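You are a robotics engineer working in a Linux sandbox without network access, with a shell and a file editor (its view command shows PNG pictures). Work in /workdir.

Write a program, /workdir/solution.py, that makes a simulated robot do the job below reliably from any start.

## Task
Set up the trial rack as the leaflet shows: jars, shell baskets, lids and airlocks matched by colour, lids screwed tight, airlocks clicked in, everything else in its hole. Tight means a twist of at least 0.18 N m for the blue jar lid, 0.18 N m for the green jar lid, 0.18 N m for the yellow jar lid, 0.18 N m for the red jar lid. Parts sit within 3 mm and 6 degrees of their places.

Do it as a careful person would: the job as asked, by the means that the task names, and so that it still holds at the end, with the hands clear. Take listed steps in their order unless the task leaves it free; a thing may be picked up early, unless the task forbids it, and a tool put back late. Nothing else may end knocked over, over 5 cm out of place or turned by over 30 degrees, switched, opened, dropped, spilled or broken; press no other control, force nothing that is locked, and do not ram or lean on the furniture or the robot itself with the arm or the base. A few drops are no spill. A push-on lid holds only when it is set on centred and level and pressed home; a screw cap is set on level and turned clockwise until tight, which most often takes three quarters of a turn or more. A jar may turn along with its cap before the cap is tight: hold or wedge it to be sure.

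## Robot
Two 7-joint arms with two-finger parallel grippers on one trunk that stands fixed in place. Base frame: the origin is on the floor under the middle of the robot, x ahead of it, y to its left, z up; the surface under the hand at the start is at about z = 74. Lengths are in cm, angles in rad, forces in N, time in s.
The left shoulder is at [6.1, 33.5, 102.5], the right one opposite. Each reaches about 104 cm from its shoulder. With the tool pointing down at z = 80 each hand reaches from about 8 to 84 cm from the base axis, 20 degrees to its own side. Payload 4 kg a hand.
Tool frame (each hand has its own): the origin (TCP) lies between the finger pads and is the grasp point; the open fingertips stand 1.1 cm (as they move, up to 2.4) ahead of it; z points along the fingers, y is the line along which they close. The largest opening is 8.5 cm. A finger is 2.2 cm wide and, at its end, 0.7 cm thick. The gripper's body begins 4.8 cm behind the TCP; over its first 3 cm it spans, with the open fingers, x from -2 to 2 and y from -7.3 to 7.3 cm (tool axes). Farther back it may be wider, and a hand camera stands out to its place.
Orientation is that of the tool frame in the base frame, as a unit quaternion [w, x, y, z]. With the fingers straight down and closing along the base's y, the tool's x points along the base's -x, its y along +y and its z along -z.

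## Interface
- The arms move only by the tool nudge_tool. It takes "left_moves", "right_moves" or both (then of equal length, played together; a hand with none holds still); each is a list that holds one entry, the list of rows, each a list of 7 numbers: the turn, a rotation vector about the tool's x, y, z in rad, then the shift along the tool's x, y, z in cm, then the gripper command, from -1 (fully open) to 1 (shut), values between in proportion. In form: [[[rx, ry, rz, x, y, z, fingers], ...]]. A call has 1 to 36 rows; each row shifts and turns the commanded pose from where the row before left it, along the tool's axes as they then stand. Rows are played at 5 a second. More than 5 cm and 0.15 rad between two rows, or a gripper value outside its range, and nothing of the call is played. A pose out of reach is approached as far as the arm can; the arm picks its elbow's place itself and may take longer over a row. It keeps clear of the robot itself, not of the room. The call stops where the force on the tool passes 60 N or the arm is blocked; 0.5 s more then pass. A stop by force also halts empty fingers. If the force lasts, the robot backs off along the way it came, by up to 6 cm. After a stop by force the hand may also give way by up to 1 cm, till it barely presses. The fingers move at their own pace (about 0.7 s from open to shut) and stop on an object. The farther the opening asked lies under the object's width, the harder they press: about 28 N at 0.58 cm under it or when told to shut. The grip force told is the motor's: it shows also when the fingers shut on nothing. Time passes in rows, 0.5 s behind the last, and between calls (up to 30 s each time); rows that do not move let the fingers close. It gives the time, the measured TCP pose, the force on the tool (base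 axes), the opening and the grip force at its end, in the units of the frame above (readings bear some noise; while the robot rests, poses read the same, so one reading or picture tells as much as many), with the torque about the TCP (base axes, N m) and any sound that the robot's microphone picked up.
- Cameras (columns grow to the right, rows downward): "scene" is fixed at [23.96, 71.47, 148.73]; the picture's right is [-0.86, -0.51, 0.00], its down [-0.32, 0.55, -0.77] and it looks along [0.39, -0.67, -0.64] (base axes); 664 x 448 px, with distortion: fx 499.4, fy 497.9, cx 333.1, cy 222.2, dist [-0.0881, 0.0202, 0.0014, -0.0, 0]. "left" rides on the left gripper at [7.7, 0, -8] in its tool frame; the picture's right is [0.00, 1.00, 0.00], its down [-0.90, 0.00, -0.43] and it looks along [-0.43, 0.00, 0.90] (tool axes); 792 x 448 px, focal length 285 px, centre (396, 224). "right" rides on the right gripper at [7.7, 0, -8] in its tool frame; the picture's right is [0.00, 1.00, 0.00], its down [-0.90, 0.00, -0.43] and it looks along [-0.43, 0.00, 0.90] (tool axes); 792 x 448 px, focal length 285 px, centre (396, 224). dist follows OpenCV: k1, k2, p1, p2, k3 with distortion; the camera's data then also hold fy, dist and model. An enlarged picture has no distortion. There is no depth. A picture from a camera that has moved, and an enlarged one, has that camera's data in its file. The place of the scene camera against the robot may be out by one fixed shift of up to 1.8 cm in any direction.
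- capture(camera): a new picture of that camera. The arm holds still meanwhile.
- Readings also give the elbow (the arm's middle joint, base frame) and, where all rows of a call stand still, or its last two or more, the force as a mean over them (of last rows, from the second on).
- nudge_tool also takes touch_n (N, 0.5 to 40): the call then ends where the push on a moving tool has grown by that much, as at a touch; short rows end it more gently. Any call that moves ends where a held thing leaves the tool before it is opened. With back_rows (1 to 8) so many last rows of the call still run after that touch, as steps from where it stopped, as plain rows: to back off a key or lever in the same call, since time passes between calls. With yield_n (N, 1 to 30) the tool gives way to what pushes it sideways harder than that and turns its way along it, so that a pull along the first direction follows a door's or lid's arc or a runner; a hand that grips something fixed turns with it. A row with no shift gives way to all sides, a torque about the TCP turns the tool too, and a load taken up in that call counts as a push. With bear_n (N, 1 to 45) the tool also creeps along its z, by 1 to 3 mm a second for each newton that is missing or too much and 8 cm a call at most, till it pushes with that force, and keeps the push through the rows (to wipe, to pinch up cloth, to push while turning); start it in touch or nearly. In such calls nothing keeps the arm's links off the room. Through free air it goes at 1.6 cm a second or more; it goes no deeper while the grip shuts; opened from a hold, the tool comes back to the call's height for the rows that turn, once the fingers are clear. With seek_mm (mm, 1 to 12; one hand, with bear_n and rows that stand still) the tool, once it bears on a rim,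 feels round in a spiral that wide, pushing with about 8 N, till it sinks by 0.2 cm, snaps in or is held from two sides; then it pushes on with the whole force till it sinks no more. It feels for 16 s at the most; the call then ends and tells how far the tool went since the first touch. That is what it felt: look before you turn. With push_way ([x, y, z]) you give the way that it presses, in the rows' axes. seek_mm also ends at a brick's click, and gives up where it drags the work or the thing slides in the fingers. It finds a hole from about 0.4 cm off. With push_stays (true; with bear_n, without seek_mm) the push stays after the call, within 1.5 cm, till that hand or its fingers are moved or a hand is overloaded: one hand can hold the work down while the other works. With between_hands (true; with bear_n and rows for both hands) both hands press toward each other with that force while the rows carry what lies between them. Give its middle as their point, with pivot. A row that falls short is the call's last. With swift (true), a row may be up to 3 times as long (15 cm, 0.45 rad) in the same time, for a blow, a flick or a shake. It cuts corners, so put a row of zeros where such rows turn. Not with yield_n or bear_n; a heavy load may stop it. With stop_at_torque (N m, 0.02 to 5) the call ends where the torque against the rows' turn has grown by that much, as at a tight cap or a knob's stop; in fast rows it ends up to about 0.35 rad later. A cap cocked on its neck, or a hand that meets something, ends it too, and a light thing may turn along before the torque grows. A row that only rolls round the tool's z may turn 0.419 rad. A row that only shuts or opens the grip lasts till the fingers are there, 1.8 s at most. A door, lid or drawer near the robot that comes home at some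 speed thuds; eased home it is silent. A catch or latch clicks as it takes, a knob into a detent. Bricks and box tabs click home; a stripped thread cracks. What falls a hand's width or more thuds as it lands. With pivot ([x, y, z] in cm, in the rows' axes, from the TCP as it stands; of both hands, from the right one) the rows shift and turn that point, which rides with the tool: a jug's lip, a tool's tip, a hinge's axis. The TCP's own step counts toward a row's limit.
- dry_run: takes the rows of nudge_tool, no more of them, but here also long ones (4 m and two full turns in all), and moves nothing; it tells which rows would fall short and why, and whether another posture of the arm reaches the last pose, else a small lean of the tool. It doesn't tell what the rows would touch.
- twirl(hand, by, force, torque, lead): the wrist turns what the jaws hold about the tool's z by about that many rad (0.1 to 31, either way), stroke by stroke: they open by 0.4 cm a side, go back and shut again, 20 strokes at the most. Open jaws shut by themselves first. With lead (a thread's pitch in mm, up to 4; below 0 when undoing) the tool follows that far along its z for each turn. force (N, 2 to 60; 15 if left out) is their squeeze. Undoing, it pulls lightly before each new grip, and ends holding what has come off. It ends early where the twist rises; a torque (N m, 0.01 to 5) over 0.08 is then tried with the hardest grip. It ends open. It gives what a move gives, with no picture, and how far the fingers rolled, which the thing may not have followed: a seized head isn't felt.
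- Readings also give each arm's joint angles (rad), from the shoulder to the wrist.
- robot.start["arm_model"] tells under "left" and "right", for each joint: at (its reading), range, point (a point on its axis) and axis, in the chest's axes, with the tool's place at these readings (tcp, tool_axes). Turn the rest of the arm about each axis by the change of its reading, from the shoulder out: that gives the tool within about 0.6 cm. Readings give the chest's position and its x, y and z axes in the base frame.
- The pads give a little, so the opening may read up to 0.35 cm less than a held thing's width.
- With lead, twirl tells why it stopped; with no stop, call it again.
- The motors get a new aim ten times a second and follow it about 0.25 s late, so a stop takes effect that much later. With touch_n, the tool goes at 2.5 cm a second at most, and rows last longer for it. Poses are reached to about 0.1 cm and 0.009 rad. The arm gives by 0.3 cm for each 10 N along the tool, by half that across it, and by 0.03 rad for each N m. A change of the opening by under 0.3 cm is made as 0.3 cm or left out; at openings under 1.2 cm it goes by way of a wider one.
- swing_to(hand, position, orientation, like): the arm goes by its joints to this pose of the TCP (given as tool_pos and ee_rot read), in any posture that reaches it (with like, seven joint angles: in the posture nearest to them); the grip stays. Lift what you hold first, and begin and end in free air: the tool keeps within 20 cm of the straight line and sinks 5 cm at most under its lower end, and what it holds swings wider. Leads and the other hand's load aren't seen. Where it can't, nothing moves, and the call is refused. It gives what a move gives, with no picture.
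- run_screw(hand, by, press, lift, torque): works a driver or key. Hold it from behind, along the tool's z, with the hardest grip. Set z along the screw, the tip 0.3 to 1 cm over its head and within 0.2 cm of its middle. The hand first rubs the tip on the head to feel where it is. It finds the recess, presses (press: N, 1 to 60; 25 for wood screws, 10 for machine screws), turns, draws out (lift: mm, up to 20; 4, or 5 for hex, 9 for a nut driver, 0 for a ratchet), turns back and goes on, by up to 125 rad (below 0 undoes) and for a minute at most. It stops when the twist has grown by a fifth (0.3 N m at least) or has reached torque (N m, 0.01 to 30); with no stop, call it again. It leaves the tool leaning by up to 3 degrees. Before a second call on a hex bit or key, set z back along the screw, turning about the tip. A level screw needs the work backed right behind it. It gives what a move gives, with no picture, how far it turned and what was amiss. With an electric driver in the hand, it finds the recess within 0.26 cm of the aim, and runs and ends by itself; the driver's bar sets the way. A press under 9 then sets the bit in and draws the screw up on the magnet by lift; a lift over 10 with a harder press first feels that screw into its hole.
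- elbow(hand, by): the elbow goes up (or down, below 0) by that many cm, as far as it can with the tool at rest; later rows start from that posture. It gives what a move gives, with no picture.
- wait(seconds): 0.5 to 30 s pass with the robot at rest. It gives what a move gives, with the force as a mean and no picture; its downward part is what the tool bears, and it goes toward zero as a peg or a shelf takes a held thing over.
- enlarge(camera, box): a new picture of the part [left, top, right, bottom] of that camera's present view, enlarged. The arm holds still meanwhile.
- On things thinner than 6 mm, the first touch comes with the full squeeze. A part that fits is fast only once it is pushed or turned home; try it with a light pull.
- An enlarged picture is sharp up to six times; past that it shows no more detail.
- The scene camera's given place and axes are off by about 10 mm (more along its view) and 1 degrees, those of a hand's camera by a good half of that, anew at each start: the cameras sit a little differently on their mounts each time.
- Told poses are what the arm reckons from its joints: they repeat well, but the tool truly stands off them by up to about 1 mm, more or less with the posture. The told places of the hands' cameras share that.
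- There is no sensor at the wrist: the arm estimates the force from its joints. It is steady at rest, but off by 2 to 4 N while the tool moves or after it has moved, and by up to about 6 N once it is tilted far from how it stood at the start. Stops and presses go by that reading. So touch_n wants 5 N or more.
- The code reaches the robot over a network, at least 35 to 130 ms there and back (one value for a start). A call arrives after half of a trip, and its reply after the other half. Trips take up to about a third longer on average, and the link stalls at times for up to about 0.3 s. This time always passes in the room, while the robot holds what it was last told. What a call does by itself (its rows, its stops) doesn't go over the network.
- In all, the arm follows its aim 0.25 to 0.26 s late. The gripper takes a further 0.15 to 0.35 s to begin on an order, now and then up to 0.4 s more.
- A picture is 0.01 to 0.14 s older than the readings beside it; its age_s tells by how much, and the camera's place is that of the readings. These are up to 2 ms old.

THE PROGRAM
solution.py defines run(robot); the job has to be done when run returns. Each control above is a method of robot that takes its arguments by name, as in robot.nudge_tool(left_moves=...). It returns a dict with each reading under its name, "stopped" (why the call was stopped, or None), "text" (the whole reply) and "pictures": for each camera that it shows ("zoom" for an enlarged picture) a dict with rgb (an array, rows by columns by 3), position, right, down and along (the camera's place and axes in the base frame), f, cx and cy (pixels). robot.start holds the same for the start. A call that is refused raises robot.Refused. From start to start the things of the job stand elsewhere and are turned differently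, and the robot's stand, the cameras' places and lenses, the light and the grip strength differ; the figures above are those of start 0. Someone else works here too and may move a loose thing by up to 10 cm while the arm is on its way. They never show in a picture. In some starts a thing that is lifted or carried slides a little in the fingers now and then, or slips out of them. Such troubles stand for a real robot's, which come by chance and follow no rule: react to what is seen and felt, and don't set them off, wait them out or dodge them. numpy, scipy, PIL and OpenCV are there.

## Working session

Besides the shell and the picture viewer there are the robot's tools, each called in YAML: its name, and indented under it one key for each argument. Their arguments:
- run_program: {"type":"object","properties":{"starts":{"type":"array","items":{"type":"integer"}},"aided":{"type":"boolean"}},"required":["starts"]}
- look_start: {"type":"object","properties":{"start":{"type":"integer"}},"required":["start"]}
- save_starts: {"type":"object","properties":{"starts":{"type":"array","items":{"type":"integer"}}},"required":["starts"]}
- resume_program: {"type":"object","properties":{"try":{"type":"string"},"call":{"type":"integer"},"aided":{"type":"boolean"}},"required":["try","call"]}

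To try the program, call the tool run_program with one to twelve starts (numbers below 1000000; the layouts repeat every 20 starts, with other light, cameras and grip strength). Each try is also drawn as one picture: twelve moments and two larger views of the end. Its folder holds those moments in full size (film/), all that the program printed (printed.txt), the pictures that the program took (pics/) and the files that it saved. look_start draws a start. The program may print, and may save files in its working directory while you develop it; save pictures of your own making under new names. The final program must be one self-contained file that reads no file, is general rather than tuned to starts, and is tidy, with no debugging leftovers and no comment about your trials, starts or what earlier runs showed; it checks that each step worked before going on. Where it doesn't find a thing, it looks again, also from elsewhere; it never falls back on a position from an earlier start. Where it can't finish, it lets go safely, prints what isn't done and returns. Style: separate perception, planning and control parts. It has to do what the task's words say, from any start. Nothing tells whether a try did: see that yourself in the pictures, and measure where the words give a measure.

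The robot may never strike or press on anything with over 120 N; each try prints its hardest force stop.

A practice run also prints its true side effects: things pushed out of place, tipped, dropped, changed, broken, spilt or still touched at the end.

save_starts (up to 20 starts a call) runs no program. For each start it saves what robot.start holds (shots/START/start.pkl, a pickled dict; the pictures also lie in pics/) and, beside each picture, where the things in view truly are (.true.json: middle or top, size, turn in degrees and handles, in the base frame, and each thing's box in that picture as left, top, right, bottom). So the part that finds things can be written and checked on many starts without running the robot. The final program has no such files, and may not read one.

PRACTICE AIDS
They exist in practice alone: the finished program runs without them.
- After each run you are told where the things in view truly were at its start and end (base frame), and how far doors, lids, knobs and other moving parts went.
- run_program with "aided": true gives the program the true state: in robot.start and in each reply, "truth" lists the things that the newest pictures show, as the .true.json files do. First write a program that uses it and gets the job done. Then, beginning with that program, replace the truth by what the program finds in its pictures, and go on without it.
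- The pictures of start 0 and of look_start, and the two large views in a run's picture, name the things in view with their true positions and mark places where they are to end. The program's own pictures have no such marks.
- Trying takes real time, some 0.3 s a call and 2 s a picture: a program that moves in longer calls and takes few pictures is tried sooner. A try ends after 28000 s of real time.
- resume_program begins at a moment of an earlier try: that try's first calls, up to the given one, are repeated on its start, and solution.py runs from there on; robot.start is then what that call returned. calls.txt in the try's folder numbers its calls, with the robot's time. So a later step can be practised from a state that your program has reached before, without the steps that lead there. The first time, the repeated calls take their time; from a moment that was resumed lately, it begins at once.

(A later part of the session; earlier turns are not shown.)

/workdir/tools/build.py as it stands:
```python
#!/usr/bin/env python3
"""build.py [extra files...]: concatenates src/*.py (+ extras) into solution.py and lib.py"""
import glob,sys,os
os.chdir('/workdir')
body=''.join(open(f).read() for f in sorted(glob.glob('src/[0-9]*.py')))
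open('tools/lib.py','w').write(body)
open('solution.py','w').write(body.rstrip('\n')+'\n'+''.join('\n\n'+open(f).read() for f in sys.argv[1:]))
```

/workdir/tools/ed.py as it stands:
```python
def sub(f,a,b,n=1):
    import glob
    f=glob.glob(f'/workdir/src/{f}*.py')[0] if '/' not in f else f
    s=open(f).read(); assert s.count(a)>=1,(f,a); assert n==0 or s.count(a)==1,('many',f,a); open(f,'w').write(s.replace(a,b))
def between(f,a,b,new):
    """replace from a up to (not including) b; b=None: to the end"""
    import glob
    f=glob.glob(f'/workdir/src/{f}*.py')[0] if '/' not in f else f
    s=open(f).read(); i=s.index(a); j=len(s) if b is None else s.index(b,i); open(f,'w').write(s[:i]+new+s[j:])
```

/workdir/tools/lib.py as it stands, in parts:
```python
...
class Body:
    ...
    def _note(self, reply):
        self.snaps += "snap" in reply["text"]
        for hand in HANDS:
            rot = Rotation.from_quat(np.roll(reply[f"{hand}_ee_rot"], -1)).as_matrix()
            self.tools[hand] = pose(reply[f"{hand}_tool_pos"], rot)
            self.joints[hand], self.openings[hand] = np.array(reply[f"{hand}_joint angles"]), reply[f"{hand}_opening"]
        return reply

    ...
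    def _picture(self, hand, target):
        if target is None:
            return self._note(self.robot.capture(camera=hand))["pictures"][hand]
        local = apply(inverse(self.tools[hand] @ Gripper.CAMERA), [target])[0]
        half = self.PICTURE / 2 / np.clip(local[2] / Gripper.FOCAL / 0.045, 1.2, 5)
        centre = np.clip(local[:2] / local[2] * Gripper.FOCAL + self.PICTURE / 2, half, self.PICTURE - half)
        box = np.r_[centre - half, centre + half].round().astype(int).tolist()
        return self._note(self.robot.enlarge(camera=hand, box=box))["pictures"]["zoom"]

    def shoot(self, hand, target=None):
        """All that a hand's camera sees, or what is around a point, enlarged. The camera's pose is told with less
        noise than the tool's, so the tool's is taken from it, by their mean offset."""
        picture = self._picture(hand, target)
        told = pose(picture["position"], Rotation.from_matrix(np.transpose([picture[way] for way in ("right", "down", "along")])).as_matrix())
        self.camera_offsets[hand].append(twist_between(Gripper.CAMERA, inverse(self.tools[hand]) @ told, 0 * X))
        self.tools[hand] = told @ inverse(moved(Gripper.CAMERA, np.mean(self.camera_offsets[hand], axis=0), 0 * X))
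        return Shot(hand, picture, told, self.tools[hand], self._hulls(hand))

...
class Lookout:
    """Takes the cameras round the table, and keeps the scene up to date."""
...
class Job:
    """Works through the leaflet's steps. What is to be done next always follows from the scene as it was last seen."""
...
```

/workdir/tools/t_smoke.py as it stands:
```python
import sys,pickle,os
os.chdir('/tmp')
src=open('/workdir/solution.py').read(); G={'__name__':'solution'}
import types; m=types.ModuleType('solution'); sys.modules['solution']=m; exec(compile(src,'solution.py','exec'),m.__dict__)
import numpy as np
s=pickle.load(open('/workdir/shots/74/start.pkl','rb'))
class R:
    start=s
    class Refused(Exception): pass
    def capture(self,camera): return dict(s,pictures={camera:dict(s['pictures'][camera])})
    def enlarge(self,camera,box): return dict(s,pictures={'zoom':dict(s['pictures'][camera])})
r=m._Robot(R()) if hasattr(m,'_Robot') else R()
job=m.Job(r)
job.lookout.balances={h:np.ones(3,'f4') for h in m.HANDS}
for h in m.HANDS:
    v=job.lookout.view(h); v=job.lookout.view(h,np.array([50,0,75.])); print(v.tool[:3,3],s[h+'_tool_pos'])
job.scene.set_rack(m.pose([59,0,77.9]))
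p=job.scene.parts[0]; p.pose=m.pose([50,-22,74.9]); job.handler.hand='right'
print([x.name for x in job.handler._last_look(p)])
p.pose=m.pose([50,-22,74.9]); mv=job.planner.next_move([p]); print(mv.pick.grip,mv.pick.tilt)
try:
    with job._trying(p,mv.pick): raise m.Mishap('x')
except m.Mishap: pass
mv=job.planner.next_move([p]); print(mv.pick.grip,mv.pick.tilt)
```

run_program:
  starts: [74,69,80,81,82,83,84,88,92,93,96,98]
  aided: true

```text
start 74: the program crashed; ended at 19 s after 6 calls; force stops 0; side effects: none; picture: runs/018_start74/film.png
truly, at the start (base frame, cm): blue trial jar middle [63.2, -22.1, 78.9], turned 19.0 degrees; blue shell basket middle [49.9, 39.3, 78.5], turned -5.0 degrees; green trial jar middle [63.0, 23.0, 78.9], turned -90.0 degrees; green shell basket middle [55.0, -31.0, 78.5], turned -90.0 degrees; yellow trial jar middle [63.0, 31.0, 78.9], turned -90.0 degrees; yellow shell basket middle [49.6, -23.7, 78.5], turned -68.0 degrees; red trial jar middle [65.8, -32.6, 78.9], turned 155.0 degrees; red shell basket middle [49.7, 30.5, 78.5], turned 145.0 degrees; small vinegar bottle middle [40.3, -19.7, 79.6], turned 117.0 degrees; small pink funnel middle [37.3, -4.3, 77.8], turned 89.0 degrees; dosing cup middle [37.5, 4.4, 77.2], turned 135.0 degrees; batch marker middle [44.0, 4.0, 77.9], turned -90.0 degrees; blue jar lid middle [40.5, 32.8, 76.8], turned -136.0 degrees; blue airlock middle [67.6, -52.4, 75.4], turned -173.0 degrees; green jar lid middle [35.8, -29.0, 76.6], turned -95.0 degrees; green airlock middle [67.6, 42.6, 78.0], turned -99.0 degrees
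truly, at the end (base frame, cm): blue trial jar middle [63.2, -22.1, 78.9], turned 19.0 degrees; blue shell basket middle [49.9, 39.3, 78.5], turned -5.0 degrees; green trial jar middle [63.0, 23.0, 78.9], turned -90.0 degrees; yellow trial jar middle [63.0, 31.0, 78.9], turned -90.0 degrees; yellow shell basket middle [49.6, -23.7, 78.5], turned -68.0 degrees; red trial jar middle [65.8, -32.6, 78.9], turned 155.0 degrees; red shell basket middle [49.7, 30.5, 78.5], turned 145.0 degrees; small vinegar bottle middle [40.3, -19.7, 79.6], turned 117.0 degrees; small pink funnel middle [37.3, -4.3, 77.8], turned 89.0 degrees; dosing cup middle [37.5, 4.4, 77.2], turned 135.0 degrees; batch marker middle [44.0, 4.0, 77.9], turned -90.0 degrees; blue jar lid middle [40.5, 32.8, 76.8], turned -136.0 degrees; blue airlock middle [67.6, -52.4, 75.4], turned -173.0 degrees; green jar lid middle [35.8, -29.0, 76.6], turned -95.0 degrees; green airlock middle [67.6, 42.6, 78.0], turned -99.0 degrees; yellow jar lid middle [46.0, -31.0, 76.8], turned -90.0 degrees
Traceback (most recent call last):
  File "solution.py", line 2238, in run
    else: _run(_Robot(robot))
          ~~~~^^^^^^^^^^^^^^^
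  File "solution.py", line 2143, in run
    job.work()
    ~~~~~~~~^^
  File "solution.py", line 2124, in work
    views = self.lookout.find_rack()
  File "solution.py", line 1757, in find_rack
    views += [view for hand in HANDS for view in self._tour(hand, np.zeros(3), [station], balance=not views)]
                                                 ~~~~~~~~~~^^^^^^^^^^^^^^^^^^^^^^^^^^^^^^^^^^^^^^^^^^^^^^^^^
  File "solution.py", line 1744, in _tour
    shots.append(self.body.shoot(hand))
                 ~~~~~~~~~~~~~~~^^^^^^
  File "solution.py", line 1692, in shoot
    picture = self._picture(hand, target)
  File "solution.py", line 1682, in _picture
    return self._note(self.robot.capture(camera=hand))["pictures"][hand]
           ~~~~~~~~~~^^^^^^^^^^^^^^^^^^^^^^^^^^^^^^^^^
  File "solution.py", line 1636, in _note
    rot = Rotation.from_quat(np.roll(reply[f"{hand}_ee_rot"], -1)).as_matrix()
                                     ~~~~~^^^^^^^^^^^^^^^^^^
KeyError: 'left_ee_rot'

start 69: the program crashed; ended at 19 s after 6 calls; force stops 0; side effects: none; picture: runs/018_start69/film.png
truly, at the start (base frame, cm): blue trial jar middle [56.8, -23.9, 78.9], turned -75.0 degrees; blue shell basket middle [41.5, 40.3, 78.5], turned -84.0 degrees; green trial jar middle [50.5, 22.3, 78.9], turned -64.0 degrees; green shell basket middle [45.0, -31.0, 78.5], turned -90.0 degrees; yellow trial jar middle [53.0, 31.0, 78.9], turned -90.0 degrees; yellow shell basket middle [45.6, -22.6, 78.5], turned -44.0 degrees; red trial jar middle [58.8, -32.8, 78.9], turned -81.0 degrees; red shell basket middle [41.2, 34.1, 78.5], turned 176.0 degrees; small vinegar bottle middle [39.3, -40.0, 79.6], turned 78.0 degrees; small pink funnel middle [31.8, -7.6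, 77.8], turned -122.0 degrees; dosing cup middle [38.1, 16.5, 77.2], turned -109.0 degrees; batch marker middle [34.0, 4.0, 77.9], turned -90.0 degrees; blue jar lid middle [32.1, 33.8, 76.8], turned -43.0 degrees; blue airlock middle [56.3, -43.4, 78.0], turned 100.0 degrees; green jar lid middle [32.2, -23.2, 76.8], turned -136.0 degrees; green airlock middle [54.3, 37.6, 78.0], turned 56.0 degrees
truly, at the end (base frame, cm): blue trial jar middle [56.8, -23.9, 78.9], turned -75.0 degrees; blue shell basket middle [41.5, 40.3, 78.5], turned -84.0 degrees; green trial jar middle [50.5, 22.3, 78.9], turned -64.0 degrees; green shell basket middle [45.0, -31.0, 78.5], turned -90.0 degrees; yellow trial jar middle [53.0, 31.0, 78.9], turned -90.0 degrees; yellow shell basket middle [45.6, -22.6, 78.5], turned -44.0 degrees; red trial jar middle [58.8, -32.8, 78.9], turned -81.0 degrees; red shell basket middle [41.2, 34.1, 78.5], turned 176.0 degrees; small vinegar bottle middle [39.3, -40.0, 79.6], turned 78.0 degrees; small pink funnel middle [31.8, -7.6, 77.8], turned -122.0 degrees; dosing cup middle [38.1, 16.5, 77.2], turned -109.0 degrees; blue jar lid middle [32.1, 33.8, 76.8], turned -43.0 degrees; blue airlock middle [56.3, -43.4, 78.0], turned 100.0 degrees; green jar lid middle [32.2, -23.2, 76.8], turned -136.0 degrees; green airlock middle [54.3, 37.6, 78.0], turned 56.0 degrees; yellow jar lid middle [32.6, -32.2, 76.8], turned -114.0 degrees
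Traceback (most recent call last):
  File "solution.py", line 2238, in run
    else: _run(_Robot(robot))
          ~~~~^^^^^^^^^^^^^^^
  File "solution.py", line 2143, in run
    job.work()
    ~~~~~~~~^^
  File "solution.py", line 2124, in work
    views = self.lookout.find_rack()
  File "solution.py", line 1757, in find_rack
    views += [view for hand in HANDS for view in self._tour(hand, np.zeros(3), [station], balance=not views)]
                                                 ~~~~~~~~~~^^^^^^^^^^^^^^^^^^^^^^^^^^^^^^^^^^^^^^^^^^^^^^^^^
  File "solution.py", line 1744, in _tour
    shots.append(self.body.shoot(hand))
                 ~~~~~~~~~~~~~~~^^^^^^
  File "solution.py", line 1692, in shoot
    picture = self._picture(hand, target)
  File "solution.py", line 1682, in _picture
    return self._note(self.robot.capture(camera=hand))["pictures"][hand]
           ~~~~~~~~~~^^^^^^^^^^^^^^^^^^^^^^^^^^^^^^^^^
  File "solution.py", line 1636, in _note
    rot = Rotation.from_quat(np.roll(reply[f"{hand}_ee_rot"], -1)).as_matrix()
                                     ~~~~~^^^^^^^^^^^^^^^^^^
KeyError: 'left_ee_rot'

start 80: the program crashed; ended at 19 s after 6 calls; force stops 0; side effects: none; picture: runs/018_start80/film.png
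truly, at the start (base frame, cm): blue trial jar middle [64.9, -31.4, 78.9], turned -2.0 degrees; blue shell basket middle [52.8, 35.5, 78.5], turned -124.0 degrees; green trial jar middle [68.5, 18.7, 78.9], turned 135.0 degrees; green shell basket middle [52.7, -36.4, 78.5], turned 172.0 degrees; yellow trial jar middle [63.0, 26.0, 78.9], turned -90.0 degrees; yellow shell basket middle [54.5, -28.0, 78.5], turned -90.0 degrees; red trial jar middle [71.3, -41.6, 78.5], turned -31.0 degrees; red shell basket middle [55.0, 26.0, 78.5], turned -90.0 degrees; small vinegar bottle middle [37.4, -31.7, 79.6], turned 88.0 degrees; small pink funnel middle [44.2, -11.6, 77.8], turned -45.0 degrees; dosing cup middle [37.4, 2.9, 77.2], turned 126.0 degrees; batch marker middle [44.0, -1.0, 77.9], turned -90.0 degrees; blue jar lid middle [41.9, 26.0, 76.8], turned 57.0 degrees; blue airlock middle [70.1, -49.9, 77.1], turned 175.0 degrees; green jar lid middle [45.7, -24.9, 76.8], turned -173.0 degrees; green airlock middle [62.8, 38.8, 78.0], turned -149.0 degrees
truly, at the end (base frame, cm): blue trial jar middle [64.9, -31.4, 78.9], turned -2.0 degrees; blue shell basket middle [52.8, 35.5, 78.5], turned -124.0 degrees; green trial jar middle [68.5, 18.7, 78.9], turned 135.0 degrees; green shell basket middle [52.7, -36.4, 78.5], turned 172.0 degrees; yellow trial jar middle [63.0, 26.0, 78.9], turned -90.0 degrees; yellow shell basket middle [54.5, -28.0, 78.5], turned -90.0 degrees; red trial jar middle [71.3, -41.6, 78.5], turned -31.0 degrees; red shell basket middle [55.0, 26.0, 78.5], turned -90.0 degrees; small vinegar bottle middle [37.4, -31.7, 79.6], turned 88.0 degrees; small pink funnel middle [44.2, -11.6, 77.8], turned -45.0 degrees; dosing cup middle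 [37.4, 2.9, 77.2], turned 126.0 degrees; batch marker middle [44.0, -1.0, 77.9], turned -90.0 degrees; blue jar lid middle [41.9, 26.0, 76.8], turned 57.0 degrees; blue airlock middle [70.1, -49.9, 77.1], turned 175.0 degrees; green jar lid middle [45.7, -24.9, 76.8], turned -173.0 degrees; green airlock middle [62.8, 38.8, 78.0], turned -149.0 degrees
Traceback (most recent call last):
  File "solution.py", line 2238, in run
    else: _run(_Robot(robot))
          ~~~~^^^^^^^^^^^^^^^
  File "solution.py", line 2143, in run
    job.work()
    ~~~~~~~~^^
  File "solution.py", line 2124, in work
    views = self.lookout.find_rack()
  File "solution.py", line 1757, in find_rack
    views += [view for hand in HANDS for view in self._tour(hand, np.zeros(3), [station], balance=not views)]
                                                 ~~~~~~~~~~^^^^^^^^^^^^^^^^^^^^^^^^^^^^^^^^^^^^^^^^^^^^^^^^^
  File "solution.py", line 1744, in _tour
    shots.append(self.body.shoot(hand))
                 ~~~~~~~~~~~~~~~^^^^^^
  File "solution.py", line 1692, in shoot
    picture = self._picture(hand, target)
  File "solution.py", line 1682, in _picture
    return self._note(self.robot.capture(camera=hand))["pictures"][hand]
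           ~~~~~~~~~~^^^^^^^^^^^^^^^^^^^^^^^^^^^^^^^^^
  File "solution.py", line 1636, in _note
    rot = Rotation.from_quat(np.roll(reply[f"{hand}_ee_rot"], -1)).as_matrix()
                                     ~~~~~^^^^^^^^^^^^^^^^^^
KeyError: 'left_ee_rot'

start 81: the program crashed; ended at 16 s after 4 calls; force stops 0; side effects: none; picture: runs/018_start81/film.png
truly, at the start (base frame, cm): blue trial jar middle [65.3, -22.6, 78.9], turned 83.0 degrees; blue shell basket middle [57.1, 43.5, 78.5], turned 39.0 degrees; green trial jar middle [65.9, 22.5, 78.9], turned -152.0 degrees; green shell basket middle [55.0, -31.0, 78.5], turned -90.0 degrees; yellow trial jar middle [73.2, 32.0, 78.2], turned 89.0 degrees; yellow shell basket middle [54.5, -23.0, 78.5], turned -90.0 degrees; red trial jar middle [63.0, -31.0, 78.9], turned -90.0 degrees; red shell basket middle [55.9, 35.9, 78.5], turned -119.0 degrees; small vinegar bottle middle [51.6, -41.6, 79.6], turned -28.0 degrees; small pink funnel middle [38.6, 1.5, 77.8], turned -159.0 degrees; dosing cup middle [37.8, 10.5, 77.2], turned -122.0 degrees; batch marker middle [44.0, 4.0, 77.9], turned -90.0 degrees; blue jar lid middle [43.7, 29.2, 76.8], turned 156.0 degrees; blue airlock middle [63.0, -39.0, 78.0], turned -90.0 degrees; green jar lid middle [41.8, -15.0, 76.8], turned -5.0 degrees; green airlock middle [63.0, 39.0, 78.0], turned -90.0 degrees
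truly, at the end (base frame, cm): blue trial jar middle [65.3, -22.6, 78.9], turned 83.0 degrees; blue shell basket middle [57.1, 43.5, 78.5], turned 39.0 degrees; green trial jar middle [65.9, 22.5, 78.9], turned -152.0 degrees; green shell basket middle [55.0, -31.0, 78.5], turned -90.0 degrees; yellow trial jar middle [73.2, 32.0, 78.2], turned 89.0 degrees; yellow shell basket middle [54.5, -23.0, 78.5], turned -90.0 degrees; red trial jar middle [63.0, -31.0, 78.9], turned -90.0 degrees; red shell basket middle [55.9, 35.9, 78.5], turned -119.0 degrees; small vinegar bottle middle [51.6, -41.6, 79.6], turned -28.0 degrees; small pink funnel middle [38.6, 1.5, 77.8], turned -159.0 degrees; dosing cup middle [37.8, 10.5, 77.2], turned -122.0 degrees; batch marker middle [44.0, 4.0, 77.9], turned -90.0 degrees; blue jar lid middle [43.7, 29.2, 76.8], turned 156.0 degrees; blue airlock middle [63.0, -39.0, 78.0], turned -90.0 degrees; green jar lid middle [41.8, -15.0, 76.8], turned -5.0 degrees; green airlock middle [63.0, 39.0, 78.0], turned -90.0 degrees
Traceback (most recent call last):
  File "solution.py", line 2238, in run
    else: _run(_Robot(robot))
          ~~~~^^^^^^^^^^^^^^^
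  File "solution.py", line 2143, in run
    job.work()
    ~~~~~~~~^^
  File "solution.py", line 2124, in work
    views = self.lookout.find_rack()
  File "solution.py", line 1757, in find_rack
    views += [view for hand in HANDS for view in self._tour(hand, np.zeros(3), [station], balance=not views)]
                                                 ~~~~~~~~~~^^^^^^^^^^^^^^^^^^^^^^^^^^^^^^^^^^^^^^^^^^^^^^^^^
  File "solution.py", line 1744, in _tour
    shots.append(self.body.shoot(hand))
                 ~~~~~~~~~~~~~~~^^^^^^
  File "solution.py", line 1692, in shoot
    picture = self._picture(hand, target)
  File "solution.py", line 1682, in _picture
    return self._note(self.robot.capture(camera=hand))["pictures"][hand]
           ~~~~~~~~~~^^^^^^^^^^^^^^^^^^^^^^^^^^^^^^^^^
  File "solution.py", line 1636, in _note
    rot = Rotation.from_quat(np.roll(reply[f"{hand}_ee_rot"], -1)).as_matrix()
                                     ~~~~~^^^^^^^^^^^^^^^^^^
KeyError: 'left_ee_rot'

start 82: the program crashed; ended at 27 s after 8 calls; force stops 0; side effects: none; picture: runs/018_start82/film.png
truly, at the start (base frame, cm): blue trial jar middle [63.0, -28.0, 78.9], turned -90.0 degrees; blue shell basket middle [53.1, 42.8, 76.0], turned 13.0 degrees; green trial jar middle [63.0, 18.0, 78.9], turned -90.0 degrees; green shell basket middle [57.9, -41.5, 78.5], turned 88.0 degrees; yellow trial jar middle [64.8, 28.5, 78.9], turned 135.0 degrees; yellow shell basket middle [54.5, -28.0, 78.5], turned -90.0 degrees; red trial jar middle [68.3, -37.6, 78.9], turned -149.0 degrees; red shell basket middle [54.7, 28.3, 78.5], turned -120.0 degrees; small vinegar bottle middle [37.2, -40.5, 79.6], turned 28.0 degrees; small pink funnel middle [38.0, -10.9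, 77.8], turned 68.0 degrees; dosing cup middle [45.9, 7.1, 77.2], turned -86.0 degrees; batch marker middle [44.0, -1.0, 77.9], turned -90.0 degrees; blue jar lid middle [35.6, 26.9, 76.5], turned -56.0 degrees; blue airlock middle [67.3, -47.0, 78.0], turned -161.0 degrees; green jar lid middle [43.6, -23.2, 76.8], turned -157.0 degrees; green airlock middle [60.7, 38.1, 78.0], turned -11.0 degrees
truly, at the end (base frame, cm): blue trial jar middle [63.0, -28.0, 78.9], turned -90.0 degrees; blue shell basket middle [53.1, 42.8, 76.0], turned 13.0 degrees; green trial jar middle [63.0, 18.0, 78.9], turned -90.0 degrees; green shell basket middle [57.9, -41.5, 78.5], turned 88.0 degrees; yellow trial jar middle [64.8, 28.5, 78.9], turned 135.0 degrees; yellow shell basket middle [54.5, -28.0, 78.5], turned -90.0 degrees; red trial jar middle [68.3, -37.6, 78.9], turned -149.0 degrees; red shell basket middle [54.7, 28.3, 78.5], turned -120.0 degrees; small vinegar bottle middle [37.2, -40.5, 79.6], turned 28.0 degrees; small pink funnel middle [38.0, -10.9, 77.8], turned 68.0 degrees; dosing cup middle [45.9, 7.1, 77.2], turned -86.0 degrees; batch marker middle [44.0, -1.0, 77.9], turned -90.0 degrees; blue jar lid middle [35.6, 26.9, 76.5], turned -56.0 degrees; blue airlock middle [67.3, -47.0, 78.0], turned -161.0 degrees; green jar lid middle [43.6, -23.2, 76.8], turned -157.0 degrees; green airlock middle [60.7, 38.1, 78.0], turned -11.0 degrees
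Traceback (most recent call last):
  File "solution.py", line 2238, in run
    else: _run(_Robot(robot))
          ~~~~^^^^^^^^^^^^^^^
  File "solution.py", line 2143, in run
    job.work()
    ~~~~~~~~^^
  File "solution.py", line 2124, in work
    views = self.lookout.find_rack()
  File "solution.py", line 1757, in find_rack
    views += [view for hand in HANDS for view in self._tour(hand, np.zeros(3), [station], balance=not views)]
                                                 ~~~~~~~~~~^^^^^^^^^^^^^^^^^^^^^^^^^^^^^^^^^^^^^^^^^^^^^^^^^
  File "solution.py", line 1744, in _tour
    shots.append(self.body.shoot(hand))
                 ~~~~~~~~~~~~~~~^^^^^^
  File "solution.py", line 1692, in shoot
    picture = self._picture(hand, target)
  File "solution.py", line 1682, in _picture
    return self._note(self.robot.capture(camera=hand))["pictures"][hand]
           ~~~~~~~~~~^^^^^^^^^^^^^^^^^^^^^^^^^^^^^^^^^
  File "solution.py", line 1636, in _note
    rot = Rotation.from_quat(np.roll(reply[f"{hand}_ee_rot"], -1)).as_matrix()
                                     ~~~~~^^^^^^^^^^^^^^^^^^
KeyError: 'left_ee_rot'

start 83: the program crashed; ended at 15 s after 4 calls; force stops 0; side effects: none; picture: runs/018_start83/film.png
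truly, at the start (base frame, cm): blue trial jar middle [63.0, -23.0, 78.9], turned -90.0 degrees; blue shell basket middle [53.3, 43.1, 78.5], turned 43.0 degrees; green trial jar middle [63.0, 23.0, 78.9], turned -90.0 degrees; green shell basket middle [55.0, -31.0, 78.5], turned -90.0 degrees; yellow trial jar middle [66.5, 30.4, 78.9], turned 55.0 degrees; yellow shell basket middle [53.4, -22.0, 78.5], turned 138.0 degrees; red trial jar middle [67.4, -32.8, 78.9], turned -156.0 degrees; red shell basket middle [55.0, 31.0, 78.5], turned -90.0 degrees; small vinegar bottle middle [40.1, -8.9, 79.6], turned -8.0 degrees; small pink funnel middle [37.2, 9.1, 77.8], turned -9.0 degrees; dosing cup middle [48.3, -1.2, 77.2], turned 81.0 degrees; batch marker middle [44.0, 4.0, 77.9], turned -90.0 degrees; blue jar lid middle [45.4, 26.8, 76.8], turned -178.0 degrees; blue airlock middle [76.3, -42.9, 75.4], turned -87.0 degrees; green jar lid middle [38.0, -27.9, 76.8], turned 106.0 degrees; green airlock middle [70.1, 39.3, 77.1], turned 85.0 degrees
truly, at the end (base frame, cm): blue trial jar middle [63.0, -23.0, 78.9], turned -90.0 degrees; blue shell basket middle [53.3, 43.1, 78.5], turned 43.0 degrees; green trial jar middle [63.0, 23.0, 78.9], turned -90.0 degrees; yellow trial jar middle [66.5, 30.4, 78.9], turned 55.0 degrees; yellow shell basket middle [53.4, -22.0, 78.5], turned 138.0 degrees; red shell basket middle [55.0, 31.0, 78.5], turned -90.0 degrees; small vinegar bottle middle [40.1, -8.9, 79.6], turned -8.0 degrees; small pink funnel middle [37.2, 9.1, 77.8], turned -9.0 degrees; dosing cup middle [48.3, -1.2, 77.2], turned 81.0 degrees; batch marker middle [44.0, 4.0, 77.9], turned -90.0 degrees; blue jar lid middle [45.4, 26.8, 76.8],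 turned -178.0 degrees; blue airlock middle [76.3, -42.9, 75.4], turned -87.0 degrees; green jar lid middle [38.0, -27.9, 76.8], turned 106.0 degrees; green airlock middle [70.1, 39.3, 77.1], turned 85.0 degrees; yellow jar lid middle [46.0, -31.0, 76.8], turned -90.0 degrees; yellow airlock middle [54.5, 23.0, 78.0], turned -90.0 degrees
Traceback (most recent call last):
  File "solution.py", line 2238, in run
    else: _run(_Robot(robot))
          ~~~~^^^^^^^^^^^^^^^
  File "solution.py", line 2143, in run
    job.work()
    ~~~~~~~~^^
  File "solution.py", line 2124, in work
    views = self.lookout.find_rack()
  File "solution.py", line 1757, in find_rack
    views += [view for hand in HANDS for view in self._tour(hand, np.zeros(3), [station], balance=not views)]
                                                 ~~~~~~~~~~^^^^^^^^^^^^^^^^^^^^^^^^^^^^^^^^^^^^^^^^^^^^^^^^^
  File "solution.py", line 1744, in _tour
    shots.append(self.body.shoot(hand))
                 ~~~~~~~~~~~~~~~^^^^^^
  File "solution.py", line 1692, in shoot
    picture = self._picture(hand, target)
  File "solution.py", line 1682, in _picture
    return self._note(self.robot.capture(camera=hand))["pictures"][hand]
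           ~~~~~~~~~~^^^^^^^^^^^^^^^^^^^^^^^^^^^^^^^^^
  File "solution.py", line 1636, in _note
    rot = Rotation.from_quat(np.roll(reply[f"{hand}_ee_rot"], -1)).as_matrix()
                                     ~~~~~^^^^^^^^^^^^^^^^^^
KeyError: 'left_ee_rot'

start 84: the program crashed; ended at 15 s after 4 calls; force stops 0; side effects: none; picture: runs/018_start84/film.png
truly, at the start (base frame, cm): blue trial jar middle [62.8, -18.0, 78.9], turned 18.0 degrees; blue shell basket middle [51.0, 46.2, 78.5], turned 67.0 degrees; green trial jar middle [58.0, 28.0, 78.9], turned -90.0 degrees; green shell basket middle [50.0, -26.0, 78.5], turned -90.0 degrees; yellow trial jar middle [58.0, 36.0, 78.9], turned -90.0 degrees; yellow shell basket middle [49.5, -18.0, 78.5], turned -90.0 degrees; red trial jar middle [61.0, -26.8, 78.9], turned -152.0 degrees; red shell basket middle [43.2, 39.8, 78.5], turned 134.0 degrees; small vinegar bottle middle [32.2, -21.7, 79.6], turned 165.0 degrees; small pink funnel middle [32.6, 6.3, 77.8], turned -75.0 degrees; dosing cup middle [40.3, 14.7, 77.2], turned 104.0 degrees; batch marker middle [39.0, 9.0, 77.9], turned -90.0 degrees; blue jar lid middle [33.3, 37.6, 76.8], turned 81.0 degrees; blue airlock middle [63.3, -33.9, 78.0], turned -100.0 degrees; green jar lid middle [41.4, -13.5, 76.8], turned 82.0 degrees; green airlock middle [59.4, 46.5, 78.0], turned -173.0 degrees
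truly, at the end (base frame, cm): blue trial jar middle [62.8, -18.0, 78.9], turned 18.0 degrees; blue shell basket middle [51.0, 46.2, 78.5], turned 67.0 degrees; green trial jar middle [58.0, 28.0, 78.9], turned -90.0 degrees; green shell basket middle [50.0, -26.0, 78.5], turned -90.0 degrees; yellow trial jar middle [58.0, 36.0, 78.9], turned -90.0 degrees; yellow shell basket middle [49.5, -18.0, 78.5], turned -90.0 degrees; red trial jar middle [61.0, -26.8, 78.9], turned -152.0 degrees; red shell basket middle [43.2, 39.8, 78.5], turned 134.0 degrees; small vinegar bottle middle [32.2, -21.7, 79.6], turned 165.0 degrees; small pink funnel middle [32.6, 6.3, 77.8], turned -75.0 degrees; dosing cup middle [40.3, 14.7, 77.2], turned 104.0 degrees; batch marker middle [39.0, 9.0, 77.9], turned -90.0 degrees; blue jar lid middle [33.3, 37.6, 76.8], turned 81.0 degrees; blue airlock middle [63.3, -33.9, 78.0], turned -100.0 degrees; green jar lid middle [41.4, -13.5, 76.8], turned 82.0 degrees; green airlock middle [59.4, 46.5, 78.0], turned -173.0 degrees
Traceback (most recent call last):
  File "solution.py", line 2238, in run
    else: _run(_Robot(robot))
          ~~~~^^^^^^^^^^^^^^^
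  File "solution.py", line 2143, in run
    job.work()
    ~~~~~~~~^^
  File "solution.py", line 2124, in work
    views = self.lookout.find_rack()
  File "solution.py", line 1757, in find_rack
    views += [view for hand in HANDS for view in self._tour(hand, np.zeros(3), [station], balance=not views)]
                                                 ~~~~~~~~~~^^^^^^^^^^^^^^^^^^^^^^^^^^^^^^^^^^^^^^^^^^^^^^^^^
  File "solution.py", line 1744, in _tour
    shots.append(self.body.shoot(hand))
                 ~~~~~~~~~~~~~~~^^^^^^
  File "solution.py", line 1692, in shoot
    picture = self._picture(hand, target)
  File "solution.py", line 1682, in _picture
    return self._note(self.robot.capture(camera=hand))["pictures"][hand]
           ~~~~~~~~~~^^^^^^^^^^^^^^^^^^^^^^^^^^^^^^^^^
  File "solution.py", line 1636, in _note
    rot = Rotation.from_quat(np.roll(reply[f"{hand}_ee_rot"], -1)).as_matrix()
                                     ~~~~~^^^^^^^^^^^^^^^^^^
KeyError: 'left_ee_rot'

start 88: the program crashed; ended at 16 s after 4 calls; force stops 0; side effects: none; picture: runs/018_start88/film.png
truly, at the start (base frame, cm): blue trial jar middle [58.0, -13.0, 78.9], turned -90.0 degrees; blue shell basket middle [46.4, 51.9, 78.5], turned -105.0 degrees; green trial jar middle [55.7, 33.5, 78.9], turned -159.0 degrees; green shell basket middle [43.2, -20.8, 78.5], turned -22.0 degrees; yellow trial jar middle [58.0, 41.0, 78.9], turned -90.0 degrees; yellow shell basket middle [46.1, -11.9, 78.5], turned -119.0 degrees; red trial jar middle [58.0, -21.0, 78.9], turned -90.0 degrees; red shell basket middle [48.2, 44.2, 78.5], turned 139.0 degrees; small vinegar bottle middle [33.9, -0.8, 79.6], turned -118.0 degrees; small pink funnel middle [34.1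, 15.4, 77.8], turned 20.0 degrees; dosing cup middle [30.2, 23.6, 76.3], turned 46.0 degrees; batch marker middle [39.0, 14.0, 77.9], turned -90.0 degrees; blue jar lid middle [36.6, 41.5, 76.8], turned -166.0 degrees; blue airlock middle [58.3, -31.6, 78.0], turned -20.0 degrees; green jar lid middle [32.5, -10.2, 76.8], turned 143.0 degrees; green airlock middle [68.4, 44.7, 75.4], turned -88.0 degrees
truly, at the end (base frame, cm): blue trial jar middle [58.0, -13.0, 78.9], turned -90.0 degrees; blue shell basket middle [46.4, 51.9, 78.5], turned -105.0 degrees; green trial jar middle [55.7, 33.5, 78.9], turned -159.0 degrees; green shell basket middle [43.2, -20.8, 78.5], turned -22.0 degrees; yellow trial jar middle [58.0, 41.0, 78.9], turned -90.0 degrees; yellow shell basket middle [46.1, -11.9, 78.5], turned -119.0 degrees; red trial jar middle [58.0, -21.0, 78.9], turned -90.0 degrees; red shell basket middle [48.2, 44.2, 78.5], turned 139.0 degrees; small vinegar bottle middle [33.9, -0.8, 79.6], turned -118.0 degrees; small pink funnel middle [34.1, 15.4, 77.8], turned 20.0 degrees; dosing cup middle [30.2, 23.6, 76.3], turned 46.0 degrees; batch marker middle [39.0, 14.0, 77.9], turned -90.0 degrees; blue jar lid middle [36.6, 41.5, 76.8], turned -166.0 degrees; blue airlock middle [58.3, -31.6, 78.0], turned -20.0 degrees; green jar lid middle [32.5, -10.2, 76.8], turned 143.0 degrees; green airlock middle [68.4, 44.7, 75.4], turned -88.0 degrees
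Traceback (most recent call last):
  File "solution.py", line 2238, in run
    else: _run(_Robot(robot))
          ~~~~^^^^^^^^^^^^^^^
  File "solution.py", line 2143, in run
    job.work()
    ~~~~~~~~^^
  File "solution.py", line 2124, in work
    views = self.lookout.find_rack()
  File "solution.py", line 1757, in find_rack
    views += [view for hand in HANDS for view in self._tour(hand, np.zeros(3), [station], balance=not views)]
                                                 ~~~~~~~~~~^^^^^^^^^^^^^^^^^^^^^^^^^^^^^^^^^^^^^^^^^^^^^^^^^
  File "solution.py", line 1744, in _tour
    shots.append(self.body.shoot(hand))
                 ~~~~~~~~~~~~~~~^^^^^^
  File "solution.py", line 1692, in shoot
    picture = self._picture(hand, target)
  File "solution.py", line 1682, in _picture
    return self._note(self.robot.capture(camera=hand))["pictures"][hand]
           ~~~~~~~~~~^^^^^^^^^^^^^^^^^^^^^^^^^^^^^^^^^
  File "solution.py", line 1636, in _note
    rot = Rotation.from_quat(np.roll(reply[f"{hand}_ee_rot"], -1)).as_matrix()
                                     ~~~~~^^^^^^^^^^^^^^^^^^
KeyError: 'left_ee_rot'

start 92: the program crashed; ended at 18 s after 6 calls; force stops 0; side effects: none; picture: runs/018_start92/film.png
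truly, at the start (base frame, cm): blue trial jar middle [58.0, -13.0, 78.9], turned -90.0 degrees; blue shell basket middle [53.4, 50.7, 78.5], turned 125.0 degrees; green trial jar middle [63.4, 32.3, 78.9], turned -38.0 degrees; green shell basket middle [50.0, -21.0, 78.5], turned -90.0 degrees; yellow trial jar middle [60.2, 42.9, 78.9], turned -102.0 degrees; yellow shell basket middle [49.5, -13.0, 78.5], turned -90.0 degrees; red trial jar middle [58.0, -21.0, 78.9], turned -90.0 degrees; red shell basket middle [50.0, 41.0, 78.5], turned -90.0 degrees; small vinegar bottle middle [71.4, -17.8, 76.1], turned -87.0 degrees; small pink funnel middle [31.4, 9.2, 76.9], turned -33.0 degrees; dosing cup middle [33.7, 21.3, 77.2], turned 123.0 degrees; batch marker middle [39.0, 14.0, 77.9], turned -90.0 degrees; blue jar lid middle [43.0, 40.6, 76.8], turned 71.0 degrees; blue airlock middle [71.5, -27.3, 75.4], turned 98.0 degrees; green jar lid middle [30.6, -18.9, 76.5], turned -39.0 degrees; green airlock middle [62.8, 53.4, 78.0], turned 16.0 degrees
truly, at the end (base frame, cm): blue trial jar middle [58.0, -13.0, 78.9], turned -90.0 degrees; blue shell basket middle [53.4, 50.7, 78.5], turned 125.0 degrees; green trial jar middle [63.4, 32.3, 78.9], turned -38.0 degrees; green shell basket middle [50.0, -21.0, 78.5], turned -90.0 degrees; yellow trial jar middle [60.2, 42.9, 78.9], turned -102.0 degrees; yellow shell basket middle [49.5, -13.0, 78.5], turned -90.0 degrees; red trial jar middle [58.0, -21.0, 78.9], turned -90.0 degrees; red shell basket middle [50.0, 41.0, 78.5], turned -90.0 degrees; small vinegar bottle middle [71.4, -17.8, 76.1], turned -87.0 degrees; small pink funnel middle [31.4, 9.2, 76.9], turned -33.0 degrees; dosing cup middle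 [33.7, 21.3, 77.2], turned 123.0 degrees; batch marker middle [39.0, 14.0, 77.9], turned -90.0 degrees; blue jar lid middle [43.0, 40.6, 76.8], turned 71.0 degrees; blue airlock middle [71.5, -27.3, 75.4], turned 98.0 degrees; green jar lid middle [30.6, -18.9, 76.5], turned -39.0 degrees; green airlock middle [62.8, 53.4, 78.0], turned 16.0 degrees
Traceback (most recent call last):
  File "solution.py", line 2238, in run
    else: _run(_Robot(robot))
          ~~~~^^^^^^^^^^^^^^^
  File "solution.py", line 2143, in run
    job.work()
    ~~~~~~~~^^
  File "solution.py", line 2124, in work
    views = self.lookout.find_rack()
  File "solution.py", line 1757, in find_rack
    views += [view for hand in HANDS for view in self._tour(hand, np.zeros(3), [station], balance=not views)]
                                                 ~~~~~~~~~~^^^^^^^^^^^^^^^^^^^^^^^^^^^^^^^^^^^^^^^^^^^^^^^^^
  File "solution.py", line 1744, in _tour
    shots.append(self.body.shoot(hand))
                 ~~~~~~~~~~~~~~~^^^^^^
  File "solution.py", line 1692, in shoot
    picture = self._picture(hand, target)
  File "solution.py", line 1682, in _picture
    return self._note(self.robot.capture(camera=hand))["pictures"][hand]
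           ~~~~~~~~~~^^^^^^^^^^^^^^^^^^^^^^^^^^^^^^^^^
  File "solution.py", line 1636, in _note
    rot = Rotation.from_quat(np.roll(reply[f"{hand}_ee_rot"], -1)).as_matrix()
                                     ~~~~~^^^^^^^^^^^^^^^^^^
KeyError: 'left_ee_rot'

start 93: the program crashed; ended at 23 s after 6 calls; force stops 0; side effects: none; picture: runs/018_start93/film.png
truly, at the start (base frame, cm): blue trial jar middle [63.2, -18.9, 78.9], turned -112.0 degrees; blue shell basket middle [48.2, 46.1, 78.5], turned -135.0 degrees; green trial jar middle [58.0, 28.0, 78.9], turned -90.0 degrees; green shell basket middle [50.0, -26.0, 78.5], turned -90.0 degrees; yellow trial jar middle [58.0, 36.0, 78.9], turned -90.0 degrees; yellow shell basket middle [49.5, -18.0, 78.5], turned -90.0 degrees; red trial jar middle [58.0, -26.0, 78.9], turned -90.0 degrees; red shell basket middle [50.0, 36.0, 78.5], turned -90.0 degrees; small vinegar bottle middle [40.2, -11.0, 79.6], turned 124.0 degrees; small pink funnel middle [34.0, 5.9, 77.8], turned -3.0 degrees; dosing cup middle [68.8, 20.9, 75.7], turned 85.0 degrees; batch marker middle [39.0, 9.0, 77.9], turned -90.0 degrees; blue jar lid middle [40.9, 37.9, 76.8], turned -170.0 degrees; blue airlock middle [56.0, -31.6, 78.0], turned 89.0 degrees; green jar lid middle [37.0, -19.3, 76.8], turned 117.0 degrees; green airlock middle [70.9, 48.8, 75.4], turned -90.0 degrees
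truly, at the end (base frame, cm): blue trial jar middle [63.2, -18.9, 78.9], turned -112.0 degrees; blue shell basket middle [48.2, 46.1, 78.5], turned -135.0 degrees; green trial jar middle [58.0, 28.0, 78.9], turned -90.0 degrees; green shell basket middle [50.0, -26.0, 78.5], turned -90.0 degrees; yellow trial jar middle [58.0, 36.0, 78.9], turned -90.0 degrees; yellow shell basket middle [49.5, -18.0, 78.5], turned -90.0 degrees; red trial jar middle [58.0, -26.0, 78.9], turned -90.0 degrees; red shell basket middle [50.0, 36.0, 78.5], turned -90.0 degrees; small vinegar bottle middle [40.2, -11.0, 79.6], turned 124.0 degrees; small pink funnel middle [34.0, 5.9, 77.8], turned -3.0 degrees; dosing cup middle [68.8, 20.9, 75.7], turned 85.0 degrees; batch marker middle [39.0, 9.0, 77.9], turned -90.0 degrees; blue jar lid middle [40.9, 37.9, 76.8], turned -170.0 degrees; blue airlock middle [56.0, -31.6, 78.0], turned 89.0 degrees; green jar lid middle [37.0, -19.3, 76.8], turned 117.0 degrees; green airlock middle [70.9, 48.8, 75.4], turned -90.0 degrees
Traceback (most recent call last):
  File "solution.py", line 2238, in run
    else: _run(_Robot(robot))
          ~~~~^^^^^^^^^^^^^^^
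  File "solution.py", line 2143, in run
    job.work()
    ~~~~~~~~^^
  File "solution.py", line 2124, in work
    views = self.lookout.find_rack()
  File "solution.py", line 1757, in find_rack
    views += [view for hand in HANDS for view in self._tour(hand, np.zeros(3), [station], balance=not views)]
                                                 ~~~~~~~~~~^^^^^^^^^^^^^^^^^^^^^^^^^^^^^^^^^^^^^^^^^^^^^^^^^
  File "solution.py", line 1744, in _tour
    shots.append(self.body.shoot(hand))
                 ~~~~~~~~~~~~~~~^^^^^^
  File "solution.py", line 1692, in shoot
    picture = self._picture(hand, target)
  File "solution.py", line 1682, in _picture
    return self._note(self.robot.capture(camera=hand))["pictures"][hand]
           ~~~~~~~~~~^^^^^^^^^^^^^^^^^^^^^^^^^^^^^^^^^
  File "solution.py", line 1636, in _note
    rot = Rotation.from_quat(np.roll(reply[f"{hand}_ee_rot"], -1)).as_matrix()
                                     ~~~~~^^^^^^^^^^^^^^^^^^
KeyError: 'left_ee_rot'

start 96: the program crashed; ended at 26 s after 8 calls; force stops 0; side effects: none; picture: runs/018_start96/film.png
truly, at the start (base frame, cm): blue trial jar middle [66.0, -33.3, 76.5], turned -5.0 degrees; blue shell basket middle [37.8, 33.1, 78.5], turned -102.0 degrees; green trial jar middle [55.0, 11.7, 78.9], turned -101.0 degrees; green shell basket middle [42.9, -42.7, 78.5], turned -101.0 degrees; yellow trial jar middle [53.0, 21.0, 78.9], turned -90.0 degrees; yellow shell basket middle [44.5, -33.0, 78.5], turned -90.0 degrees; red trial jar middle [54.1, -40.9, 78.9], turned -5.0 degrees; red shell basket middle [38.9, 23.6, 78.5], turned 106.0 degrees; small vinegar bottle middle [28.8, -25.5, 79.6], turned 153.0 degrees; small pink funnel middle [31.5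, -14.9, 77.8], turned -14.0 degrees; dosing cup middle [30.9, 7.8, 77.2], turned -167.0 degrees; batch marker middle [34.0, -6.0, 77.9], turned -90.0 degrees; blue jar lid middle [30.0, 26.9, 76.8], turned -128.0 degrees; blue airlock middle [55.4, -52.0, 78.0], turned 114.0 degrees; green jar lid middle [36.0, -33.0, 76.8], turned -90.0 degrees; green airlock middle [53.8, 33.3, 78.0], turned 115.0 degrees
truly, at the end (base frame, cm): blue trial jar middle [66.0, -33.3, 76.5], turned -5.0 degrees; blue shell basket middle [37.8, 33.1, 78.5], turned -102.0 degrees; green trial jar middle [55.0, 11.7, 78.9], turned -101.0 degrees; green shell basket middle [42.9, -42.7, 78.5], turned -101.0 degrees; yellow trial jar middle [53.0, 21.0, 78.9], turned -90.0 degrees; yellow shell basket middle [44.5, -33.0, 78.5], turned -90.0 degrees; red trial jar middle [54.1, -40.9, 78.9], turned -5.0 degrees; red shell basket middle [38.9, 23.6, 78.5], turned 106.0 degrees; small vinegar bottle middle [28.8, -25.5, 79.6], turned 153.0 degrees; small pink funnel middle [31.5, -14.9, 77.8], turned -14.0 degrees; dosing cup middle [30.9, 7.8, 77.2], turned -167.0 degrees; blue jar lid middle [30.0, 26.9, 76.8], turned -128.0 degrees; blue airlock middle [55.4, -52.0, 78.0], turned 114.0 degrees; green jar lid middle [36.0, -33.0, 76.8], turned -90.0 degrees; green airlock middle [53.8, 33.3, 78.0], turned 115.0 degrees; yellow jar lid middle [36.0, -41.0, 76.8], turned -90.0 degrees
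Traceback (most recent call last):
  File "solution.py", line 2238, in run
    else: _run(_Robot(robot))
          ~~~~^^^^^^^^^^^^^^^
  File "solution.py", line 2143, in run
    job.work()
    ~~~~~~~~^^
  File "solution.py", line 2124, in work
    views = self.lookout.find_rack()
  File "solution.py", line 1757, in find_rack
    views += [view for hand in HANDS for view in self._tour(hand, np.zeros(3), [station], balance=not views)]
                                                 ~~~~~~~~~~^^^^^^^^^^^^^^^^^^^^^^^^^^^^^^^^^^^^^^^^^^^^^^^^^
  File "solution.py", line 1744, in _tour
    shots.append(self.body.shoot(hand))
                 ~~~~~~~~~~~~~~~^^^^^^
  File "solution.py", line 1692, in shoot
    picture = self._picture(hand, target)
  File "solution.py", line 1682, in _picture
    return self._note(self.robot.capture(camera=hand))["pictures"][hand]
           ~~~~~~~~~~^^^^^^^^^^^^^^^^^^^^^^^^^^^^^^^^^
  File "solution.py", line 1636, in _note
    rot = Rotation.from_quat(np.roll(reply[f"{hand}_ee_rot"], -1)).as_matrix()
                                     ~~~~~^^^^^^^^^^^^^^^^^^
KeyError: 'left_ee_rot'

start 98: the program crashed; ended at 18 s after 6 calls; force stops 0; side effects: none; picture: runs/018_start98/film.png
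truly, at the start (base frame, cm): blue trial jar middle [71.9, -32.4, 78.9], turned 173.0 degrees; blue shell basket middle [59.8, 36.8, 78.5], turned -95.0 degrees; green trial jar middle [73.0, 18.0, 78.9], turned -90.0 degrees; green shell basket middle [64.0, -41.2, 78.5], turned 85.0 degrees; yellow trial jar middle [73.0, 26.0, 78.9], turned -90.0 degrees; yellow shell basket middle [63.9, -29.8, 78.5], turned 112.0 degrees; red trial jar middle [81.2, -34.7, 78.5], turned 108.0 degrees; red shell basket middle [65.0, 26.0, 78.5], turned -90.0 degrees; small vinegar bottle middle [57.2, -20.6, 79.6], turned -125.0 degrees; small pink funnel middle [45.6, 0.9, 76.9], turned -15.0 degrees; dosing cup middle [48.3, 10.0, 77.2], turned 165.0 degrees; batch marker middle [54.0, -1.0, 77.9], turned -90.0 degrees; blue jar lid middle [45.6, 26.9, 76.5], turned -16.0 degrees; blue airlock middle [80.3, -43.9, 77.1], turned 67.0 degrees; green jar lid middle [52.0, -28.0, 76.8], turned 95.0 degrees; green airlock middle [72.2, 37.2, 78.0], turned -161.0 degrees
truly, at the end (base frame, cm): blue trial jar middle [71.9, -32.4, 78.9], turned 173.0 degrees; blue shell basket middle [59.8, 36.8, 78.5], turned -95.0 degrees; green trial jar middle [73.0, 18.0, 78.9], turned -90.0 degrees; green shell basket middle [64.0, -41.2, 78.5], turned 85.0 degrees; yellow trial jar middle [73.0, 26.0, 78.9], turned -90.0 degrees; yellow shell basket middle [63.9, -29.8, 78.5], turned 112.0 degrees; red trial jar middle [81.2, -34.7, 78.5], turned 108.0 degrees; red shell basket middle [65.0, 26.0, 78.5], turned -90.0 degrees; small vinegar bottle middle [57.2, -20.6, 79.6], turned -125.0 degrees; small pink funnel middle [45.6, 0.9, 76.9], turned -15.0 degrees; dosing cup middle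 [48.3, 10.0, 77.2], turned 165.0 degrees; batch marker middle [54.0, -1.0, 77.9], turned -90.0 degrees; blue jar lid middle [45.6, 26.9, 76.5], turned -16.0 degrees; blue airlock middle [80.3, -43.9, 77.1], turned 67.0 degrees; green jar lid middle [52.0, -28.0, 76.8], turned 95.0 degrees; green airlock middle [72.2, 37.2, 78.0], turned -161.0 degrees
Traceback (most recent call last):
  File "solution.py", line 2238, in run
    else: _run(_Robot(robot))
          ~~~~^^^^^^^^^^^^^^^
  File "solution.py", line 2143, in run
    job.work()
    ~~~~~~~~^^
  File "solution.py", line 2124, in work
    views = self.lookout.find_rack()
  File "solution.py", line 1757, in find_rack
    views += [view for hand in HANDS for view in self._tour(hand, np.zeros(3), [station], balance=not views)]
                                                 ~~~~~~~~~~^^^^^^^^^^^^^^^^^^^^^^^^^^^^^^^^^^^^^^^^^^^^^^^^^
  File "solution.py", line 1744, in _tour
    shots.append(self.body.shoot(hand))
                 ~~~~~~~~~~~~~~~^^^^^^
  File "solution.py", line 1692, in shoot
    picture = self._picture(hand, target)
  File "solution.py", line 1682, in _picture
    return self._note(self.robot.capture(camera=hand))["pictures"][hand]
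           ~~~~~~~~~~^^^^^^^^^^^^^^^^^^^^^^^^^^^^^^^^^
  File "solution.py", line 1636, in _note
    rot = Rotation.from_quat(np.roll(reply[f"{hand}_ee_rot"], -1)).as_matrix()
                                     ~~~~~^^^^^^^^^^^^^^^^^^
KeyError: 'left_ee_rot'
```

```bash
cd /workdir; python3 - <<'E'
import sys; sys.path.insert(0,'tools')
from ed import *
sub('60','self._note(self.robot.capture(camera=hand))["pictures"][hand]','self.robot.capture(camera=hand)["pictures"][hand]')
sub('60','self._note(self.robot.enlarge(camera=hand, box=box))["pictures"]["zoom"]','self.robot.enlarge(camera=hand, box=box)["pictures"]["zoom"]')
sub('60','np.mean(self.camera_offsets[hand], axis=0)','np.median(self.camera_offsets[hand], axis=0)')
sub('60','by their mean offset','by their usual offset')
sub('tools/t_smoke.py',"return dict(s,pictures={camera:","return dict(text='',pictures={camera:")
sub('tools/t_smoke.py',"return dict(s,pictures={'zoom'","return dict(text='',pictures={'zoom'")
E
cat > tools/stop.py <<'E'
# smoke test: end after the first piece of work
_due=Job.due
Job.due=lambda job:[] if sum(job.attempts.values())>=1 and not job.handler.load else _due(job)
Lookout.survey=(lambda f:lambda s,views=None:views and f(s,views))(Lookout.survey)
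E
python3 tools/build.py tools/dev.py; python3 tools/t_smoke.py; python3 tools/build.py tools/dev.py tools/stop.py
```

```text
[ 48.83  23.71 105.54] [48.83, 23.71, 105.54]
[ 47.03 -27.27 103.08] [47.03, -27.27, 103.08]
['blue jar']
Grip(height=5.2, overlap=0.8, width=5.0, cost=0.4, quarters=(0, 1, 2, 3)) 0.0
Grip(height=4.7, overlap=1.3, width=5.0, cost=0, quarters=(0, 1, 2, 3)) 0.5235987755982988
```

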